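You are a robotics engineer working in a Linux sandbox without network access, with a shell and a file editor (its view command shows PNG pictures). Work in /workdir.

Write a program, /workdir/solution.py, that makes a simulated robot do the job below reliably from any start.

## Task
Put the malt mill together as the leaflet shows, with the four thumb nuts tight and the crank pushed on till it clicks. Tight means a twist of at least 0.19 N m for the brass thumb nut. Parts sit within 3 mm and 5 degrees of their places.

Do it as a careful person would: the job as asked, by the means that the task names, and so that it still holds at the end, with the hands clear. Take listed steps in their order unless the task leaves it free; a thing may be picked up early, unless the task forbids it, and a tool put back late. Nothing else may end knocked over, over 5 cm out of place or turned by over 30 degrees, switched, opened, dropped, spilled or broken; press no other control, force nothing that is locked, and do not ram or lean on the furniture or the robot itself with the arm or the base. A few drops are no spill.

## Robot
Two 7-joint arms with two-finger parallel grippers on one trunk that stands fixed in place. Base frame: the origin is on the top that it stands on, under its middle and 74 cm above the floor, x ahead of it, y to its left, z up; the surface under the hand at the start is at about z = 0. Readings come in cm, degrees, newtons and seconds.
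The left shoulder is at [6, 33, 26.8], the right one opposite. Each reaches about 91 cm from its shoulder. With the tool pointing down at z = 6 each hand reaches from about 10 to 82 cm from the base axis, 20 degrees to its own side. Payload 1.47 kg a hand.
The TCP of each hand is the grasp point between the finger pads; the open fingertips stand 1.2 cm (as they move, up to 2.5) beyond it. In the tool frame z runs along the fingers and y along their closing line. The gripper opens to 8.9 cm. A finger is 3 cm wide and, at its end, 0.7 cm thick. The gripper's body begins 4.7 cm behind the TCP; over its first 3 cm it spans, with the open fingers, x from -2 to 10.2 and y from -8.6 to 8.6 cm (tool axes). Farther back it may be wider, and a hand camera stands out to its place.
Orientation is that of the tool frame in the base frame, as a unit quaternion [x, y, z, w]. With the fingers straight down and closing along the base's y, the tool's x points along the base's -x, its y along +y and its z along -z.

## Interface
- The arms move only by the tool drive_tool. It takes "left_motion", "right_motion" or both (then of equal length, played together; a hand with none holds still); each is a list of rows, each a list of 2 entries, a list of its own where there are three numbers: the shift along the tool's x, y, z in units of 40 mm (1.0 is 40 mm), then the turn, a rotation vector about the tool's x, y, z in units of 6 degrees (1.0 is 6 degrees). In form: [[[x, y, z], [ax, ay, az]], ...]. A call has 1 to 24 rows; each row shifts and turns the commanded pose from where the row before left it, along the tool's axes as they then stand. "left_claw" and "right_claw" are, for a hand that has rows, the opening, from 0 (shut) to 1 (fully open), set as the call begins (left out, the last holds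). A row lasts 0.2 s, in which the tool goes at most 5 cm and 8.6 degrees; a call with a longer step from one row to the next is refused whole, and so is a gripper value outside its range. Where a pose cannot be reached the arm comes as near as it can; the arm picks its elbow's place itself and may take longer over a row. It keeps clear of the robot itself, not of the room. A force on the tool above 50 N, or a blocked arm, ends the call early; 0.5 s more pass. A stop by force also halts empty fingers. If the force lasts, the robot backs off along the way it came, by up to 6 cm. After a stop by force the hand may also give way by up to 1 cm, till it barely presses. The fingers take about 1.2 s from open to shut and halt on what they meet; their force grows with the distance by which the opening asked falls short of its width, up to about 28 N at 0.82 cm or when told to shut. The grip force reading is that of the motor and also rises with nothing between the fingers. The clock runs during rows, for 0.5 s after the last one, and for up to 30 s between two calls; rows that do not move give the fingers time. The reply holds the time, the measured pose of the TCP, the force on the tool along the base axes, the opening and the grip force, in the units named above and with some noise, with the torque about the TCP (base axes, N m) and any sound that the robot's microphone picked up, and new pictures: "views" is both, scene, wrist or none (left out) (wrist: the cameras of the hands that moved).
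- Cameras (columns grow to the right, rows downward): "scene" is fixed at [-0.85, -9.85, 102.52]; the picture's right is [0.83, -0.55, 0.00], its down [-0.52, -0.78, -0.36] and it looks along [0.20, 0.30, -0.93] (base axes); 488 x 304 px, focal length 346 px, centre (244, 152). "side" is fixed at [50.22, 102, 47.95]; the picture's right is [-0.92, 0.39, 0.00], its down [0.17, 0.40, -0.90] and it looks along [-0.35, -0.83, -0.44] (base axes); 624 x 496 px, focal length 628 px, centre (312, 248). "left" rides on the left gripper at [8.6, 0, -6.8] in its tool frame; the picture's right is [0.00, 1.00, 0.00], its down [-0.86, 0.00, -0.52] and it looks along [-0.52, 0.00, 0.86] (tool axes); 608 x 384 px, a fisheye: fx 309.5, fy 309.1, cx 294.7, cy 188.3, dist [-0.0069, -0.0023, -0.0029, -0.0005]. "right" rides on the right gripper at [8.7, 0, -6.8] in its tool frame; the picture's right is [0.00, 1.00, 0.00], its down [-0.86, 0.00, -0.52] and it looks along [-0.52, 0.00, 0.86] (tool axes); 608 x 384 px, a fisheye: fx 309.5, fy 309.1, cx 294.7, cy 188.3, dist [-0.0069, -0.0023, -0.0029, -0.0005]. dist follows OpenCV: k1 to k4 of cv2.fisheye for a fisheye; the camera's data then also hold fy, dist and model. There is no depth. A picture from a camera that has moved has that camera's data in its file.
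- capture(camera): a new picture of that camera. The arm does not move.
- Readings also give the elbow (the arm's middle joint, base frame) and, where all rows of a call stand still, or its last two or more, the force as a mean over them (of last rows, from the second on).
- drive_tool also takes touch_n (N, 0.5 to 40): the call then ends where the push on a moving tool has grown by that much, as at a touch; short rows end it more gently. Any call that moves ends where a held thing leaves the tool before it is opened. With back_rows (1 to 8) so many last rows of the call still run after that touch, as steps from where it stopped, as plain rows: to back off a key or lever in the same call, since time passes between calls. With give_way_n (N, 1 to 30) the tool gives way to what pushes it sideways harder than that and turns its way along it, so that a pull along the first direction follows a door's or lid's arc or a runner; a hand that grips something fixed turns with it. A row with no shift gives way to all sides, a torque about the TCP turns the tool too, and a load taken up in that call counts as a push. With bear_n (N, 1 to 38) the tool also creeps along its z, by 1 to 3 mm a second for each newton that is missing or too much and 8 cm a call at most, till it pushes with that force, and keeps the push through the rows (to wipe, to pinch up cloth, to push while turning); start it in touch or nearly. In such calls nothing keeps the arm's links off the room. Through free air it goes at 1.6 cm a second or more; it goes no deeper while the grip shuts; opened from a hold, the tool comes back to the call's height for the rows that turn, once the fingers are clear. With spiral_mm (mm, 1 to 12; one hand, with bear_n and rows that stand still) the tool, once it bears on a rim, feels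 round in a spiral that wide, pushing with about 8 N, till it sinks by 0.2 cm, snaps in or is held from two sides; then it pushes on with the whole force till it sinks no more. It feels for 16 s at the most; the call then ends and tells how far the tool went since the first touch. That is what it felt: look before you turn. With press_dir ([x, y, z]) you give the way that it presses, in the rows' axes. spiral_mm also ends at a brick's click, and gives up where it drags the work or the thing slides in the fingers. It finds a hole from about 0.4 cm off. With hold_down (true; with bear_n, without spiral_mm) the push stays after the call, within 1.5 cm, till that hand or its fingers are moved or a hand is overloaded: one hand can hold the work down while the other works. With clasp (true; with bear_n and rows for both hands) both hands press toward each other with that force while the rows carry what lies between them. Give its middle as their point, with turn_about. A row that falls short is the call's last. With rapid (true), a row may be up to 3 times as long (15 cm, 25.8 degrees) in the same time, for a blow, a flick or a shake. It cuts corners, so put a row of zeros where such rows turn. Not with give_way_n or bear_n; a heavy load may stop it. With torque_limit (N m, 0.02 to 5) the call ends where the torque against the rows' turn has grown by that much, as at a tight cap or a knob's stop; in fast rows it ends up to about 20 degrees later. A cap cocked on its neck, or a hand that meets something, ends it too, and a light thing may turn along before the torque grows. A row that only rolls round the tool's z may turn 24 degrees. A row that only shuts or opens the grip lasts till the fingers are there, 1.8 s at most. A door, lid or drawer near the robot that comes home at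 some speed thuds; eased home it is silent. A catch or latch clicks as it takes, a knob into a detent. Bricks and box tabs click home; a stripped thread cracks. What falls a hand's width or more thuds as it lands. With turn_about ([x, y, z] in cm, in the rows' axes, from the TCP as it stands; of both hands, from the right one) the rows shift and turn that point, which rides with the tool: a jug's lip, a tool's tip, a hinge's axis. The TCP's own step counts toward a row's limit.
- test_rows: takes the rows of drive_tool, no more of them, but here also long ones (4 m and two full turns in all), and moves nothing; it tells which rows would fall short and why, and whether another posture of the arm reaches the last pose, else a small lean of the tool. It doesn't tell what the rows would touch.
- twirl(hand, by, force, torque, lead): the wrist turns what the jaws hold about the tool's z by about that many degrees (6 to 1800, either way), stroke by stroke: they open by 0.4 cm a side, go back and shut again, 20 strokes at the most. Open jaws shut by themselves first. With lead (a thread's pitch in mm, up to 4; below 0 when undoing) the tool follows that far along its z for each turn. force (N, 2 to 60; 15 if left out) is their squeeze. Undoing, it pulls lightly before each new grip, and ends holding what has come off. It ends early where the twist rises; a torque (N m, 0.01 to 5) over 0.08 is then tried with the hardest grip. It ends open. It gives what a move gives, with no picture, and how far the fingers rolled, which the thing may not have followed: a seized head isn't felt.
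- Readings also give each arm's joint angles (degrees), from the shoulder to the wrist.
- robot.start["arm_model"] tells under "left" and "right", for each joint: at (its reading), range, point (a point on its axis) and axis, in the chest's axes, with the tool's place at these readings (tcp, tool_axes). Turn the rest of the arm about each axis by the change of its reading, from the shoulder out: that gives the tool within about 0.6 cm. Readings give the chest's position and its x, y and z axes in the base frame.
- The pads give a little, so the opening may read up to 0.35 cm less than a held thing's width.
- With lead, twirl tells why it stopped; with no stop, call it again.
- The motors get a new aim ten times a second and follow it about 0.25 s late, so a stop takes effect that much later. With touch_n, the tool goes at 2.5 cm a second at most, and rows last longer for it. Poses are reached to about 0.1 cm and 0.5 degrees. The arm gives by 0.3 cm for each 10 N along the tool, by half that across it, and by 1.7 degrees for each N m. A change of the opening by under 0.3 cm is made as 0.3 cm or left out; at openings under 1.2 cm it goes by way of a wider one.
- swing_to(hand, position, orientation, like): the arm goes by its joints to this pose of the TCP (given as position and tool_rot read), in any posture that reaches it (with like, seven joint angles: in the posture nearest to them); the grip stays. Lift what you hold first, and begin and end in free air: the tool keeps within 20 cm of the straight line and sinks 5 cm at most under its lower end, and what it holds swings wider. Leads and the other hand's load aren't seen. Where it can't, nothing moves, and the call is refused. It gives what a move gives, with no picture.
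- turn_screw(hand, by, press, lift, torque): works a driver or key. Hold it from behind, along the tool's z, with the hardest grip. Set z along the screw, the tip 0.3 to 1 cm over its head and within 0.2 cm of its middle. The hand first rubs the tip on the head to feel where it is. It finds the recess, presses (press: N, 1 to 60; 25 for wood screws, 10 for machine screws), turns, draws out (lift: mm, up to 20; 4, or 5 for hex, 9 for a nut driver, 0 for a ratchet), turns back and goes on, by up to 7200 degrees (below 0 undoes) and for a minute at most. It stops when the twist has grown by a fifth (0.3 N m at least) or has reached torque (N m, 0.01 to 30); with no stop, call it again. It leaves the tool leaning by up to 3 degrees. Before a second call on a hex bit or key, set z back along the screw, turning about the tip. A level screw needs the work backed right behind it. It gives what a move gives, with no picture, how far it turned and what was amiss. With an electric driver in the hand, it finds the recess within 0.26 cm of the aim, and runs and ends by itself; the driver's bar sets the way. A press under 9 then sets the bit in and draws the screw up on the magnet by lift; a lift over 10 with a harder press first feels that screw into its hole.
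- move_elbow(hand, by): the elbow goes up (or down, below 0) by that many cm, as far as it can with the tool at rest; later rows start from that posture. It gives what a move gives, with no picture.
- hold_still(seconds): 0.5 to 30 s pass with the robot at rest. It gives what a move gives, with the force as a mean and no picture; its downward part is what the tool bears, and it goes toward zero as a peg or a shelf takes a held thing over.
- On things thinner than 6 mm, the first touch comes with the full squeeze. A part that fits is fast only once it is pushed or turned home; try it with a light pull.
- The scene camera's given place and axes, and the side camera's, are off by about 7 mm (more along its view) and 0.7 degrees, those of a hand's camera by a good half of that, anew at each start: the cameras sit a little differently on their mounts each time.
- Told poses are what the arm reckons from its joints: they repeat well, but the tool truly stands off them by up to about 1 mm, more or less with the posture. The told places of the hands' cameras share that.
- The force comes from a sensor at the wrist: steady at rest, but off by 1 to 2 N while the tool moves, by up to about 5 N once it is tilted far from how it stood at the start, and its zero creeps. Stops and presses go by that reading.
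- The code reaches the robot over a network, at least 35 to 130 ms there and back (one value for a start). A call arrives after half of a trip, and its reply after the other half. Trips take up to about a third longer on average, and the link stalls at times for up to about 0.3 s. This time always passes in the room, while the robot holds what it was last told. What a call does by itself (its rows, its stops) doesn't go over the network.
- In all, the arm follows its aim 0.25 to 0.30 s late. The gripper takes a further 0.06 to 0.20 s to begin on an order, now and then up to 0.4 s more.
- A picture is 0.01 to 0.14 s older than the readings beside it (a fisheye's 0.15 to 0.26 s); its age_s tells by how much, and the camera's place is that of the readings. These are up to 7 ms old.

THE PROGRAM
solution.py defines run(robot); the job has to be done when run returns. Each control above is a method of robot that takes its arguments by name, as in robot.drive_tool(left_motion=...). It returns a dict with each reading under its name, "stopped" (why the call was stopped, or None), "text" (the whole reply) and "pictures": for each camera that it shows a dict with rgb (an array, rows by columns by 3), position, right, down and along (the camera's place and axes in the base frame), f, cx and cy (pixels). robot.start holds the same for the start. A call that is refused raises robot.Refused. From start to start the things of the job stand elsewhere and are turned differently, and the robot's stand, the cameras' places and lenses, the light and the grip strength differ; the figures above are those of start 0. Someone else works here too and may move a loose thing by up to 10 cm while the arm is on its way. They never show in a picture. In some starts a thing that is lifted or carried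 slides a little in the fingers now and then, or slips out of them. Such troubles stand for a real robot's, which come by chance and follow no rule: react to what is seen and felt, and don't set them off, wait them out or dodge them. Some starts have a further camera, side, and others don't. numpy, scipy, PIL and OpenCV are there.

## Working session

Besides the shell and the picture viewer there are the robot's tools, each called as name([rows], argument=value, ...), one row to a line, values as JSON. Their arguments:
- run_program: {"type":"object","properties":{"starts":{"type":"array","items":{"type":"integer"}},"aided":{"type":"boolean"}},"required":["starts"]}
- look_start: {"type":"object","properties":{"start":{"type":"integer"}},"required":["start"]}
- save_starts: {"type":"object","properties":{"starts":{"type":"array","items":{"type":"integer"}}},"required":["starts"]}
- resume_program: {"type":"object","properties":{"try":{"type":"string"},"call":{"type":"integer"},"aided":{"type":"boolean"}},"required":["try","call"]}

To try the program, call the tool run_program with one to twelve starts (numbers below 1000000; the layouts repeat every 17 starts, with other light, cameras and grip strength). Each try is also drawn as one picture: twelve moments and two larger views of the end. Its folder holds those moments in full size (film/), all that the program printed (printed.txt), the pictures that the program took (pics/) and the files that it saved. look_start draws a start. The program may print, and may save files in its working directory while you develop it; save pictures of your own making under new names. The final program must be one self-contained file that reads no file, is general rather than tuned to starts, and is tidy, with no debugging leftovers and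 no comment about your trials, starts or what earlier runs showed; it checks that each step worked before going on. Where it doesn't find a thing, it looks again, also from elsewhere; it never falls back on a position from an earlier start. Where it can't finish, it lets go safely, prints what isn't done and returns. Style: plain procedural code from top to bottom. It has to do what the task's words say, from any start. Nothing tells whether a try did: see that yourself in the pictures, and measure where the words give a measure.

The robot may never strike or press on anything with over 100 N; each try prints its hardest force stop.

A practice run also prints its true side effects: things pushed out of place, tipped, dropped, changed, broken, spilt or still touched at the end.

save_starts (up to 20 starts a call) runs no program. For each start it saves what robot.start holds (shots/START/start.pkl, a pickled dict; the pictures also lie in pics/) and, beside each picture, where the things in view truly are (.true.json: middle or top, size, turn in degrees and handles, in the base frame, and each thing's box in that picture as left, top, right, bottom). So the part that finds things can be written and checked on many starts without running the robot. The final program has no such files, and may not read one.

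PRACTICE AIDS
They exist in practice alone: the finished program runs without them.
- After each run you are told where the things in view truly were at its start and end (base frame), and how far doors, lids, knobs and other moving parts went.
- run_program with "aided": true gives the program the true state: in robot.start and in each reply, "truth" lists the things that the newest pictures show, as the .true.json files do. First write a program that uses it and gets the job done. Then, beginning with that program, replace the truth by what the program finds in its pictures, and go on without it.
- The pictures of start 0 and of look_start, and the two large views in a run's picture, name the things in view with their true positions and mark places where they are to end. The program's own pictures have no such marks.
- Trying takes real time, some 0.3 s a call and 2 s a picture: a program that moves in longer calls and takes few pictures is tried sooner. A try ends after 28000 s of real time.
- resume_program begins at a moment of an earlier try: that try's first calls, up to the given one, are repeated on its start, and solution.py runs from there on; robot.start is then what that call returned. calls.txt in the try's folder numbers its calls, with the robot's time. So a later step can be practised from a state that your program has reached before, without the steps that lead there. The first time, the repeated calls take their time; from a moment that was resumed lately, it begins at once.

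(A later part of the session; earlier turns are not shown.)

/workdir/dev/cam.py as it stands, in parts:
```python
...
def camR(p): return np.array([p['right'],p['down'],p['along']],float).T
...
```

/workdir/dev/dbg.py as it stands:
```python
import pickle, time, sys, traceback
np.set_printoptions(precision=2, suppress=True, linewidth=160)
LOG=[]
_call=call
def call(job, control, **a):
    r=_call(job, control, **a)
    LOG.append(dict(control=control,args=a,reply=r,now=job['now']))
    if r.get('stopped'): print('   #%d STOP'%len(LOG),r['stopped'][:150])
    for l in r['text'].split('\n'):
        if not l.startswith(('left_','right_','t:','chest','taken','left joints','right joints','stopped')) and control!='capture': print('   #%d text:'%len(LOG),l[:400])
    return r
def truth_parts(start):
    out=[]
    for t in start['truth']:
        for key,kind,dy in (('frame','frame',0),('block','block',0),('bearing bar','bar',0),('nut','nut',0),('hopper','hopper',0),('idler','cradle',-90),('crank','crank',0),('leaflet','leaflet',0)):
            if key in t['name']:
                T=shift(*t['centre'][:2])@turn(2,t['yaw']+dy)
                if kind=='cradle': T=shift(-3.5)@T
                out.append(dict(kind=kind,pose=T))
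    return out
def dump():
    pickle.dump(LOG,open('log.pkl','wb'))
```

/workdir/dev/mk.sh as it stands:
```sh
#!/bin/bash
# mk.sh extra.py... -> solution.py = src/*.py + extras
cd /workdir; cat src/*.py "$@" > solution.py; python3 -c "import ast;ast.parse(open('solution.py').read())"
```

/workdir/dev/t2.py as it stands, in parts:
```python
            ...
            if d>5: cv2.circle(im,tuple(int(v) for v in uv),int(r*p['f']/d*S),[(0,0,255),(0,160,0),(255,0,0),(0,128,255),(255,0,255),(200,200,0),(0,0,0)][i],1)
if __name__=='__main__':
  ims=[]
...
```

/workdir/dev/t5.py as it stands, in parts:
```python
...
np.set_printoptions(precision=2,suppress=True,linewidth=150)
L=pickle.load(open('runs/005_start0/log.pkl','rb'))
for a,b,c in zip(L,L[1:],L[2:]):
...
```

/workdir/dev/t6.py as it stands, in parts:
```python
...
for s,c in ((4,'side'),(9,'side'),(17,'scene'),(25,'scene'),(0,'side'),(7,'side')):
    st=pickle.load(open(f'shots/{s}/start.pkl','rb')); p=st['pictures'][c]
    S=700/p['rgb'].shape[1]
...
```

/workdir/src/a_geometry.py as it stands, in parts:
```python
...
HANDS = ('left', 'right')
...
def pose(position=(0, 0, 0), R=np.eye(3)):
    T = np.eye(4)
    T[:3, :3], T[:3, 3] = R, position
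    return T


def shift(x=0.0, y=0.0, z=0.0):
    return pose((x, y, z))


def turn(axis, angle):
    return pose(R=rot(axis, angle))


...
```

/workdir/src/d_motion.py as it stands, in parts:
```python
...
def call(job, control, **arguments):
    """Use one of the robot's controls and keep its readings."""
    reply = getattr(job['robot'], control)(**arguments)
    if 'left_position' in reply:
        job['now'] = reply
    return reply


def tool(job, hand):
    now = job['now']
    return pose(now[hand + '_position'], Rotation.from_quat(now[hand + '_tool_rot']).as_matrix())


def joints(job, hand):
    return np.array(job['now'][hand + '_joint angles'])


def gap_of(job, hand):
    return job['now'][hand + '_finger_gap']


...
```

run_program(starts=[0], aided=true)

```text
start 0: the program ran to its end; ended at 268 s after 188 calls; force stops 0; side effects: none; picture: runs/007_start0/film.png
truly, at the start (base frame, cm): mill frame middle [33.3, 16.6, 7.3], turned 94.0 degrees; bronze bearing block middle [20.6, 33.4, 1.1], turned -56.0 degrees; black bearing bar middle [36.3, 33.8, 1.4], turned 90.0 degrees; bronze bearing block middle [17.9, 45.5, 1.1], turned 85.0 degrees; black bearing bar middle [36.1, 38.5, 1.4], turned -100.0 degrees; long drive roller middle [21.9, -10.5, 2.2], turned 169.0 degrees; short idler roller middle [29.0, -10.7, 2.2], turned 169.0 degrees; grain hopper middle [40.4, 54.5, 5.0], turned 32.0 degrees; brass thumb nut middle [5.9, -7.8, 0.9], turned 116.0 degrees; brass thumb nut middle [10.0, 16.8, 0.9], turned -28.0 degrees; brass thumb nut middle [5.8, 10.8, 0.9], turned -66.0 degrees; brass thumb nut middle [17.0, 7.4, 0.9], turned 160.0 degrees; red handled crank middle [41.3, -3.8, 1.2], turned -25.0 degrees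; mill leaflet middle [59.1, 22.0, 13.3], turned -90.0 degrees; red banded airlock middle [42.2, 68.5, 5.5], turned 90.0 degrees; roller cradle middle [25.5, -10.0, 1.1], turned -101.0 degrees
truly, at the end (base frame, cm): mill frame middle [33.3, 16.6, 7.3], turned 94.0 degrees; bronze bearing block middle [20.6, 33.4, 1.1], turned -56.0 degrees; black bearing bar middle [36.3, 33.8, 1.4], turned 90.0 degrees; bronze bearing block middle [17.9, 45.5, 1.1], turned 85.0 degrees; black bearing bar middle [36.1, 38.5, 1.4], turned -100.0 degrees; long drive roller middle [21.9, -10.5, 2.2], turned 169.0 degrees; short idler roller middle [29.0, -10.7, 2.2], turned 169.0 degrees; grain hopper middle [40.4, 54.5, 5.0], turned 32.0 degrees; brass thumb nut middle [5.9, -7.8, 0.9], turned 116.0 degrees; brass thumb nut middle [10.0, 16.8, 0.9], turned -28.0 degrees; brass thumb nut middle [5.8, 10.8, 0.9], turned -66.0 degrees; brass thumb nut middle [17.0, 7.4, 0.9], turned 160.0 degrees; red handled crank middle [41.3, -3.8, 1.2], turned -25.0 degrees; yellow bung middle [20.7, 68.5, 1.6], turned 90.0 degrees; yellow dust cap middle [28.0, 75.5, 0.6], turned 90.0 degrees; blue dust cap middle [28.0, 68.5, 0.6], turned 90.0 degrees
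8.7] 118.4
skip right (17, 7.4, 1) 0 10 no room for the hand there
84 right (17, 7.4, 1) 100 10 14 [-59.9 -24.2 136.3 121.   16.3  51.7 146.6] 127.2
89 right (17, 7.4, 1) 150 -40 13 [-75.3 -15.9 131.1 136.2  65.   60.1  38.2] 133.3
94 right (17, 7.4, 1) 90 -50 14 [-70.2   5.2 139.3 157.9 146.6  25.2  14.6] 139.1
102 left (33.3, 16.6, 6) 0 10 30 [-107.1   29.5  142.4  129.8  -11.2   82.3 -137.2] 151.7
105 left (33.3, 16.6, 6) -45 0 26 [ -75.5   65.7  128.3  141.7  -45.8   91.7 -149.6] 154.3
108 left (33.3, 16.6, 6) -86 0 26 [-112.    38.9  147.3  144.3  -21.2   71.1  142.5] 161.9
111 left (33.3, 16.6, 6) -140 10 26 [-98.5  40.6 146.4 144.9 -32.4  74.2 105. ] 164.7
114 left (33.3, 16.6, 6) 184 20 28 [-88.   62.5 149.4 155.1 -47.2  82.5  85.8] 167.0
117 left (33.3, 16.6, 6) 94 0 26 [-105.6   35.5  144.9  141.7  -20.8   69.8  -33.9] 171.2
120 left (33.3, 16.6, 6) -86 -35 26 [-152.    49.4  138.3  161.3    5.5   58.7   88.8] 175.7
125 left (36, 36, 1) 0 20 16 [-107.9  -33.2  100.8  132.1   31.4   67.1  149.8] 181.2
131 left (36, 36, 1) 180 10 16 [ -93.1  -25.6   67.5  153.1 -130.9  -38.2  114.5] 189.2
136 left (36, 36, 1) -90 10 17 [-17.8 -20.9  26.  160.7  -1.4  39.3  97.6] 195.5
141 left (36, 36, 1) 90 10 18 [ -15.5  -17.5   -1.8  156.7   12.9   44.8 -116.7] 203.5
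147 left (36, 36, 1) 0 -20 18 [ -60.1  -19.8   35.   155.6 -136.3  -29.1  -61.6] 211.2
skip left (36, 36, 1) -90 -35 no room for the hand there
150 left (21, 39, 1) 120 15 16 [-104.5   -9.3   37.4  158.3 -153.7  -41.8   30.5] 214.8
skip left (21, 39, 1) 180 10 out of reach of the left arm
skip left (21, 39, 1) -150 10 out of reach of the left arm
155 left (21, 39, 1) 120 -30 17 [  6.5 -36.    9.3 171.8 -17.5  65.8 -36.4] 222.7
skip left (21, 39, 1) -90 10 the left arm cannot swing there: it found no way there; nothing moved
163 left (40.4, 54.5, 4) 32 15 26 [  76.6  -41.4  -89.8  107.3  -35.2   90.3 -150.3] 234.9
166 left (40.4, 54.5, 4) 122 15 26 [ 17.1 -17.1 -57.  129.9   0.7  61.4 -96.9] 237.9
169 left (40.4, 54.5, 4) 212 15 26 [-29.5 -28.4  -2.4 151.1  -2.1  42.3   1.6] 241.8
172 left (40.4, 54.5, 4) -58 15 26 [-28.9  -9.    8.4 129.6 -14.9  63.  108.3] 245.8
176 left (40.4, 54.5, 4) 32 -35 24 [ -7.9 -29.7  -7.3 158.4 140.9 -21.3  49.8] 251.5
180 left (40.4, 54.5, 4) 75 -30 24 [ -7.6 -27.5  -2.4 157.9 -42.3  44.3 -85.1] 257.8
183 left (40.4, 54.5, 4) 122 -35 24 [ -8.7   6.7   5.5 122.4 -32.3  72.5 -45.4] 260.6
186 left (40.4, 54.5, 4) -10 -25 24 [-51.1 -27.2   1.6 156.   33.3  43.1  97.3] 265.3
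```

```bash
cd /workdir; d=$(ls -d runs/*|tail -1); cut -c1-200 $d/printed.txt | head -70
```

```text
4 right (33.3, 16.6, 6) 0 10 30 [  41.2   24.6   21.    78.     0.2   83.7 -119.1] 6.9
7 right (33.3, 16.6, 6) 45 0 26 [  15.5   24.6   55.8   95.5  -21.2   71.3 -149.1] 10.2
10 right (33.3, 16.6, 6) 94 0 26 [ 43.3  16.7  19.6  95.7  -6.   68.5 150.4] 17.9
13 right (33.3, 16.6, 6) 140 10 26 [ 47.1  23.   24.2  87.5 -19.2  75.6 115.4] 20.7
16 right (33.3, 16.6, 6) 184 20 28 [ 44.1   8.6  29.5 107.4 -26.2  60.3  81.2] 23.3
19 right (33.3, 16.6, 6) -86 0 26 [ 44.4  22.2  21.6  88.4  -8.5  70.9 -26.7] 27.3
22 right (33.3, 16.6, 6) -40 -10 26 [ 47.8  25.8  27.5  84.9 -21.1  77.  -61.1] 29.8
25 right (33.3, 16.6, 6) 94 -35 26 [ 22.9  -8.6  23.6 139.5  54.8  35.5  90.6] 34.7
29 right (33.3, 16.6, 6) 4 -30 26 [ 37.4   9.3  45.7 117.2 -43.6  58.2 -77. ] 41.0
32 right (33.3, 16.6, 6) 184 -10 34 [ 45.7  42.6  12.6  44.2  -0.7 100.4  51.3] 45.4
35 right (25.5, -11, 2) 0 10 20 [  19.   -17.7   21.1  148.8   15.    56.8 -150.4] 51.2
39 right (25.5, -11, 2) 80 0 22 [ -50.5  -25.6   82.3  130.8 -149.1  -57.   -67.2] 57.1
45 right (25.5, -11, 2) 170 10 20 [-27.1  22.4 104.5 140.3 139.2 -53.3 -64.3] 66.9
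51 right (25.5, -11, 2) -100 10 22 [ -27.5  -20.5   53.2  142.2 -147.   -49.4  103. ] 76.7
57 right (25.5, -11, 2) -10 -25 18 [ -6.4   8.2  92.4 146.5 132.5 -47.8 133. ] 86.4
63 right (41.3, -3.8, 1) -25 20 15 [  -4.4   28.2   35.   113.2    0.3   55.2 -126.1] 96.8
67 right (41.3, -3.8, 1) 65 0 16 [ 41.2  13.3  -0.4 124.7   0.4  42.1 155.2] 105.1
71 right (41.3, -3.8, 1) 155 10 15 [ 40.5   8.    6.7 136.2 -18.8  34.2  87.5] 109.3
75 right (41.3, -3.8, 1) -115 10 15 [ 30.8   2.2   5.6 146.1  11.5  23.  -38.7] 114.6
79 right (41.3, -3.8, 1) -30 -25 16 [ 44.1   8.    5.3 133.8 -40.8  40.9 -68.7] 118.4
skip right (17, 7.4, 1) 0 10 no room for the hand there
84 right (17, 7.4, 1) 100 10 14 [-59.9 -24.2 136.3 121.   16.3  51.7 146.6] 127.2
89 right (17, 7.4, 1) 150 -40 13 [-75.3 -15.9 131.1 136.2  65.   60.1  38.2] 133.3
94 right (17, 7.4, 1) 90 -50 14 [-70.2   5.2 139.3 157.9 146.6  25.2  14.6] 139.1
102 left (33.3, 16.6, 6) 0 10 30 [-107.1   29.5  142.4  129.8  -11.2   82.3 -137.2] 151.7
105 left (33.3, 16.6, 6) -45 0 26 [ -75.5   65.7  128.3  141.7  -45.8   91.7 -149.6] 154.3
108 left (33.3, 16.6, 6) -86 0 26 [-112.    38.9  147.3  144.3  -21.2   71.1  142.5] 161.9
111 left (33.3, 16.6, 6) -140 10 26 [-98.5  40.6 146.4 144.9 -32.4  74.2 105. ] 164.7
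114 left (33.3, 16.6, 6) 184 20 28 [-88.   62.5 149.4 155.1 -47.2  82.5  85.8] 167.0
117 left (33.3, 16.6, 6) 94 0 26 [-105.6   35.5  144.9  141.7  -20.8   69.8  -33.9] 171.2
120 left (33.3, 16.6, 6) -86 -35 26 [-152.    49.4  138.3  161.3    5.5   58.7   88.8] 175.7
125 left (36, 36, 1) 0 20 16 [-107.9  -33.2  100.8  132.1   31.4   67.1  149.8] 181.2
131 left (36, 36, 1) 180 10 16 [ -93.1  -25.6   67.5  153.1 -130.9  -38.2  114.5] 189.2
136 left (36, 36, 1) -90 10 17 [-17.8 -20.9  26.  160.7  -1.4  39.3  97.6] 195.5
141 left (36, 36, 1) 90 10 18 [ -15.5  -17.5   -1.8  156.7   12.9   44.8 -116.7] 203.5
147 left (36, 36, 1) 0 -20 18 [ -60.1  -19.8   35.   155.6 -136.3  -29.1  -61.6] 211.2
skip left (36, 36, 1) -90 -35 no room for the hand there
150 left (21, 39, 1) 120 15 16 [-104.5   -9.3   37.4  158.3 -153.7  -41.8   30.5] 214.8
skip left (21, 39, 1) 180 10 out of reach of the left arm
skip left (21, 39, 1) -150 10 out of reach of the left arm
155 left (21, 39, 1) 120 -30 17 [  6.5 -36.    9.3 171.8 -17.5  65.8 -36.4] 222.7
skip left (21, 39, 1) -90 10 the left arm cannot swing there: it found no way there; nothing moved
163 left (40.4, 54.5, 4) 32 15 26 [  76.6  -41.4  -89.8  107.3  -35.2   90.3 -150.3] 234.9
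166 left (40.4, 54.5, 4) 122 15 26 [ 17.1 -17.1 -57.  129.9   0.7  61.4 -96.9] 237.9
169 left (40.4, 54.5, 4) 212 15 26 [-29.5 -28.4  -2.4 151.1  -2.1  42.3   1.6] 241.8
172 left (40.4, 54.5, 4) -58 15 26 [-28.9  -9.    8.4 129.6 -14.9  63.  108.3] 245.8
176 left (40.4, 54.5, 4) 32 -35 24 [ -7.9 -29.7  -7.3 158.4 140.9 -21.3  49.8] 251.5
180 left (40.4, 54.5, 4) 75 -30 24 [ -7.6 -27.5  -2.4 157.9 -42.3  44.3 -85.1] 257.8
183 left (40.4, 54.5, 4) 122 -35 24 [ -8.7   6.7   5.5 122.4 -32.3  72.5 -45.4] 260.6
186 left (40.4, 54.5, 4) -10 -25 24 [-51.1 -27.2   1.6 156.   33.3  43.1  97.3] 265.3
```

```bash
cd /workdir; ls src dev runs
cat > dev/ba.py <<'E'
import sys,pickle; sys.path.insert(0,'dev')
from cam import *
exec(open('src/a_geometry.py').read())
from scipy.optimize import least_squares
np.set_printoptions(precision=3,suppress=True,linewidth=150)
CAM=shift(8.65,0,-6.8)@turn(1,-31.1)@turn(2,90)
def load(run):
    V=[]
    for k,e in enumerate(pickle.load(open(run+'/log.pkl','rb'))):
        for h,p in e['reply']['pictures'].items():
            if h in HANDS:
                n=e['now']; V.append(dict(n=k+1,hand=h,pic=p,tool=pose(n[h+'_position'],Rotation.from_quat(n[h+'_tool_rot']).as_matrix()),told=pose(p['position'],camR(p)),gap=n[h+'_finger_gap'],q=n[h+'_joint angles']))
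    return V
if __name__=='__main__':
    V=load('runs/007_start0')
    ims=[]
    for i,v in enumerate(V):
        im=cv2.resize(v['pic']['rgb'][::-1,::-1,::-1],None,fx=0.45,fy=0.45,interpolation=cv2.INTER_AREA); im=(255*(im/255.)**0.7).astype(np.uint8)
        cv2.putText(im,str(i)+v['hand'][0],(3,165),0,0.6,(0,255,255),2); ims.append(im)
    while len(ims)%7: ims.append(ims[0]*0)
    cv2.imwrite('v/a.png',np.vstack([np.hstack(ims[i:i+7]) for i in range(0,len(ims),7)]))
E
python3 dev/ba.py
```

```text
dev:
__pycache__
base0.py
cam.py
carve.py
dbg.py
k0.py
kin.py
mk.sh
mont.py
t1.py
t2.py
t3.py
t4.py
t5.py
t6.py
tbl.py
up.py
x1.py

runs:
002_start1
004_start0
005_start0
006_start4
007_start0

src:
a_geometry.py
b_parts.py
c_arm.py
d_motion.py
```

View /workdir/v/a.png

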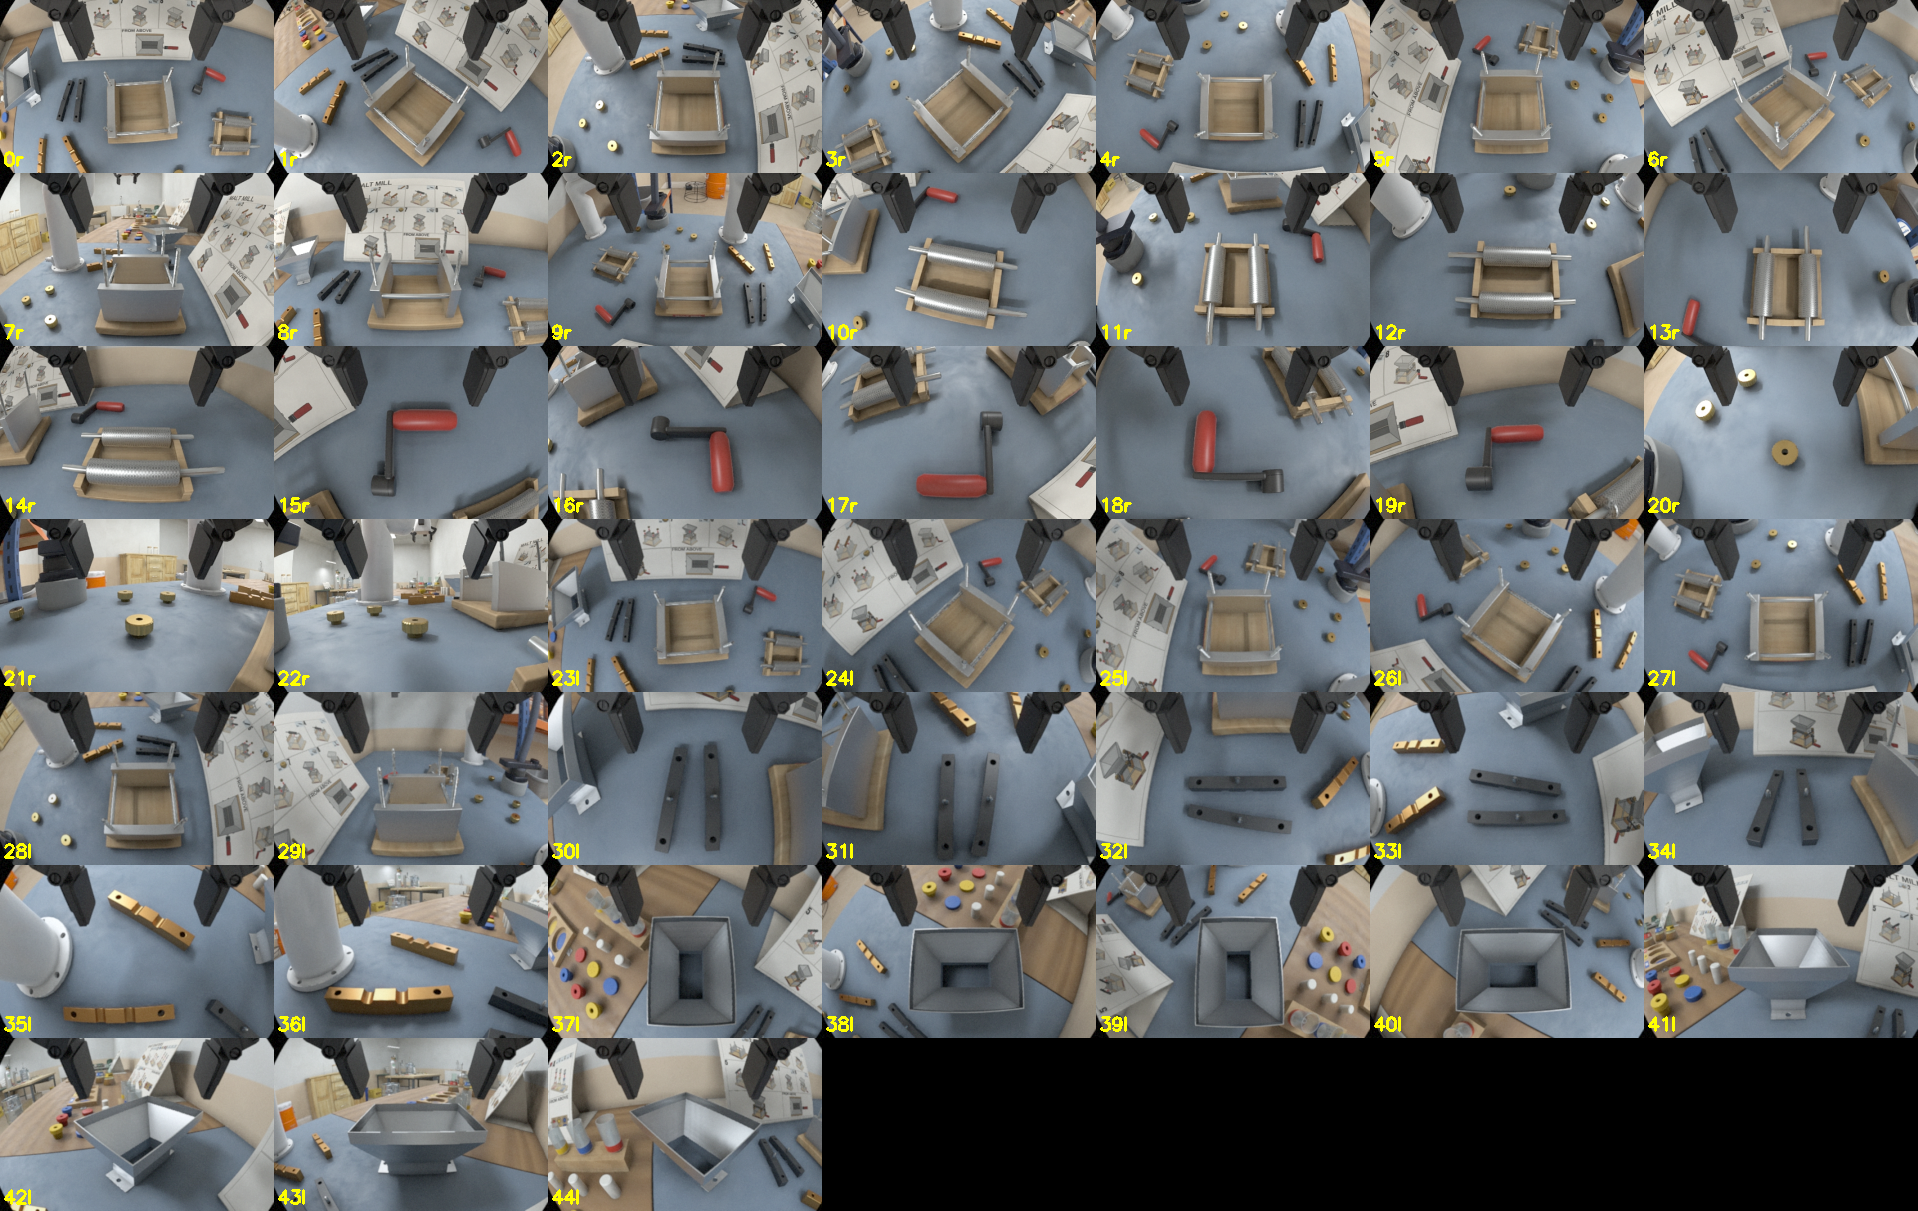

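```bash
cd /workdir; ls -la . src dev runs; cat src/a_geometry.py
```

```text
.:
total 68
drwxr-xr-x  9 agent agent  4096 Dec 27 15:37 .
drwxr-xr-x 22 root  root   4096 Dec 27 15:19 ..
drwxr-xr-x  3 agent agent  4096 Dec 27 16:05 dev
drwxr-xr-x  2 agent agent  4096 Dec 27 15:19 pics
drwxr-xr-x  7 agent agent  4096 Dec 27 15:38 runs
drwxr-xr-x 22 agent agent  4096 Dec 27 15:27 shots
-rw-r--r--  1 agent agent 25112 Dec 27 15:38 solution.py
drwxr-xr-x  2 agent agent  4096 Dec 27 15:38 src
drwxr-xr-x  3 agent agent  4096 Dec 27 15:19 start0
drwxr-xr-x  2 agent agent  4096 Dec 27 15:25 v

dev:
total 84
drwxr-xr-x 3 agent agent 4096 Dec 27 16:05 .
drwxr-xr-x 9 agent agent 4096 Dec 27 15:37 ..
drwxr-xr-x 2 agent agent 4096 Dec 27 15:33 __pycache__
-rw-r--r-- 1 agent agent 1115 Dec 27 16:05 ba.py
-rw-r--r-- 1 agent agent 2669 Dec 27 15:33 base0.py
-rw-r--r-- 1 agent agent 1445 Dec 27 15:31 cam.py
-rw-r--r-- 1 agent agent 1976 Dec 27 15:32 carve.py
-rw-r--r-- 1 agent agent 1068 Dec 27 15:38 dbg.py
-rw-r--r-- 1 agent agent  626 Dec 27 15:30 k0.py
-rw-r--r-- 1 agent agent 2712 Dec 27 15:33 kin.py
-rwxr-xr-x 1 agent agent  175 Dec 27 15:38 mk.sh
-rw-r--r-- 1 agent agent  514 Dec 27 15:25 mont.py
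-rw-r--r-- 1 agent agent  703 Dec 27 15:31 t1.py
-rw-r--r-- 1 agent agent 1492 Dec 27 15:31 t2.py
-rw-r--r-- 1 agent agent  618 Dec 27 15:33 t3.py
-rw-r--r-- 1 agent agent 1144 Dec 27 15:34 t4.py
-rw-r--r-- 1 agent agent 1020 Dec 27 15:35 t5.py
-rw-r--r-- 1 agent agent 1009 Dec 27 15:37 t6.py
-rw-r--r-- 1 agent agent  575 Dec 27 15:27 tbl.py
-rw-r--r-- 1 agent agent  286 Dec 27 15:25 up.py
-rw-r--r-- 1 agent agent 1814 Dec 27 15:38 x1.py

runs:
total 28
drwxr-xr-x 7 agent agent 4096 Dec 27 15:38 .
drwxr-xr-x 9 agent agent 4096 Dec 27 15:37 ..
drwxr-xr-x 3 agent agent 4096 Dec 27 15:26 002_start1
drwxr-xr-x 4 agent agent 4096 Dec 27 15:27 004_start0
drwxr-xr-x 4 agent agent 4096 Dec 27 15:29 005_start0
drwxr-xr-x 4 agent agent 4096 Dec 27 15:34 006_start4
drwxr-xr-x 4 agent agent 4096 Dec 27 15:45 007_start0

src:
total 40
drwxr-xr-x 2 agent agent 4096 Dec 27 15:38 .
drwxr-xr-x 9 agent agent 4096 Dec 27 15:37 ..
-rw-r--r-- 1 agent agent 5247 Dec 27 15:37 a_geometry.py
-rw-r--r-- 1 agent agent 1626 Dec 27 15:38 b_parts.py
-rw-r--r-- 1 agent agent 6450 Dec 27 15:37 c_arm.py
-rw-r--r-- 1 agent agent 8907 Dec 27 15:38 d_motion.py
"""Assemble the malt mill. Lengths are in cm, angles in degrees, poses are 4 x 4 matrices."""
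import itertools

import cv2
import numpy as np
from scipy.spatial.transform import Rotation

HANDS = ('left', 'right')
OTHER = {'left': 'right', 'right': 'left'}


class Stuck(Exception):
    """A step that cannot be carried on with as it stands."""


# ---------------------------------------------------------------- poses

def rot(axis, angle):
    """Rotation matrices about the x, y or z axis (0, 1, 2), for one angle or an array of them."""
    angle = np.radians(np.asarray(angle, float))
    j, k = (axis + 1) % 3, (axis + 2) % 3
    R = np.zeros(angle.shape + (3, 3))
    R[..., axis, axis] = 1
    R[..., j, j] = R[..., k, k] = np.cos(angle)
    R[..., k, j] = np.sin(angle)
    R[..., j, k] = -R[..., k, j]
    return R


def pose(position=(0, 0, 0), R=np.eye(3)):
    T = np.eye(4)
    T[:3, :3], T[:3, 3] = R, position
    return T


def shift(x=0.0, y=0.0, z=0.0):
    return pose((x, y, z))


def turn(axis, angle):
    return pose(R=rot(axis, angle))


def twist(v):
    """The pose that shifts by v[:3] and turns by the rotation vector v[3:]."""
    return pose(v[:3], Rotation.from_rotvec(v[3:], degrees=True).as_matrix())


def untwist(T):
    return np.r_[T[:3, 3], Rotation.from_matrix(T[:3, :3]).as_rotvec(degrees=True)]


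def inv(T):
    return pose(-T[:3, :3].T @ T[:3, 3], T[:3, :3].T)


def carry(T, points):
    return np.asarray(points, float) @ T[:3, :3].T + T[:3, 3]


def norm(v):
    return np.linalg.norm(v, axis=-1)


def unit(v):
    return v / (norm(v)[..., None] + 1e-12)


def wrap(angle, period=360):
    return (angle + period / 2) % period - period / 2


def yaw_of(T):
    return np.degrees(np.arctan2(T[1, 0], T[0, 0]))


def apart(A, B):
    """The distance and the angle between two poses."""
    v = untwist(inv(A) @ B)
    return norm(v[:3]), norm(v[3:])


def between(A, B, share):
    return A @ twist(untwist(inv(A) @ B) * share)


DOWN = turn(1, 180)


# ---------------------------------------------------------------- convex solids and their edges
# A solid is ten planes (outward normal, offset); an edge sample is a point, a direction and a
# radius, which is not zero where the edge is the outline of a round rod.

def solid(planes):
    planes = np.array(planes, float)
    planes /= norm(planes[:, :3])[:, None]
    return np.concatenate([planes, planes])[:10]


def box(xs, ys, zs):
    return solid([[*(sign * np.eye(3)[axis]), sign * span[sign > 0]]
                  for axis, span in enumerate((xs, ys, zs)) for sign in (-1, 1)])


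def cross_axes(direction):
    u = unit(np.cross(direction, np.eye(3)[np.argmin(abs(direction))]))
    return u, np.cross(direction, u)


def rod(a, b, radius):
    a, b = np.array(a, float), np.array(b, float)
    along = unit(b - a)
    u, v = cross_axes(along)
    sides = [u * np.cos(t) + v * np.sin(t) for t in np.arange(8) * np.pi / 4]
    return solid([[*-along, -along @ a], [*along, along @ b]] + [[*n, n @ a + 0.96 * radius] for n in sides])


def moved(T, solids):
    normals = solids[..., :3] @ T[:3, :3].T
    return np.concatenate([normals, (solids[..., 3] + normals @ T[:3, 3])[..., None]], -1)


def distance_to(solids, points):
    """For every point and solid, a lower bound of the distance; negative inside."""
    flat = np.asarray(points, np.float32).reshape(-1, 3)
    planes = solids.astype(np.float32)
    result = flat @ planes[:, 0, :3].T - planes[:, 0, 3]
    for k in range(1, 10):
        np.maximum(result, flat @ planes[:, k, :3].T - planes[:, k, 3], out=result)
    return result.reshape(np.shape(points)[:-1] + (len(solids),))


def hidden(solids, eye, points, slack=0.06):
    """Which points have a solid between them and the eye."""
    height = solids[..., :3] @ eye - solids[..., 3] + slack
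    rate = np.einsum('skj,nj->nsk', solids[..., :3], points - eye)
    share = -height / np.where(abs(rate) < 1e-9, 1e-9, rate)
    enter = np.where(rate < 0, share, 0).max(-1)
    leave = np.where(rate >= 0, share, 1).min(-1)
    return (enter < np.minimum(leave, 1)).any(-1)


def line(a, b, radius=0.0, step=0.3):
    a, b = np.array(a, float), np.array(b, float)
    count = max(1, int(norm(b - a) / step))
    points = a + np.outer((np.arange(count) + 0.5) / count, b - a)
    return np.c_[points, np.tile([*unit(b - a), radius], (count, 1))]


def barrel(a, b, radius, step=0.3):
    return np.concatenate([line(a, b, radius, step), line(a, b, -radius, step)])


def ring(centre, axis, radius, count=16):
    u, v = cross_axes(np.eye(3)[axis])
    t = (np.arange(count)[:, None] + 0.5) * 2 * np.pi / count
    return np.c_[centre + radius * (u * np.cos(t) + v * np.sin(t)), v * np.cos(t) - u * np.sin(t), np.zeros(count)]


def rectangle(xs, ys, z, step=0.3):
    corners = [(xs[0], ys[0], z), (xs[1], ys[0], z), (xs[1], ys[1], z), (xs[0], ys[1], z)]
    return np.concatenate([line(corners[k - 1], corners[k], step=step) for k in range(4)])


def box_edges(xs, ys, zs, step=0.3):
    return np.concatenate([rectangle(xs, ys, z, step) for z in zs]
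                          + [line((x, y, zs[0]), (x, y, zs[1]), step=step) for x in xs for y in ys])


def both(half, middle=0.0):
    return middle - half, middle + half
```

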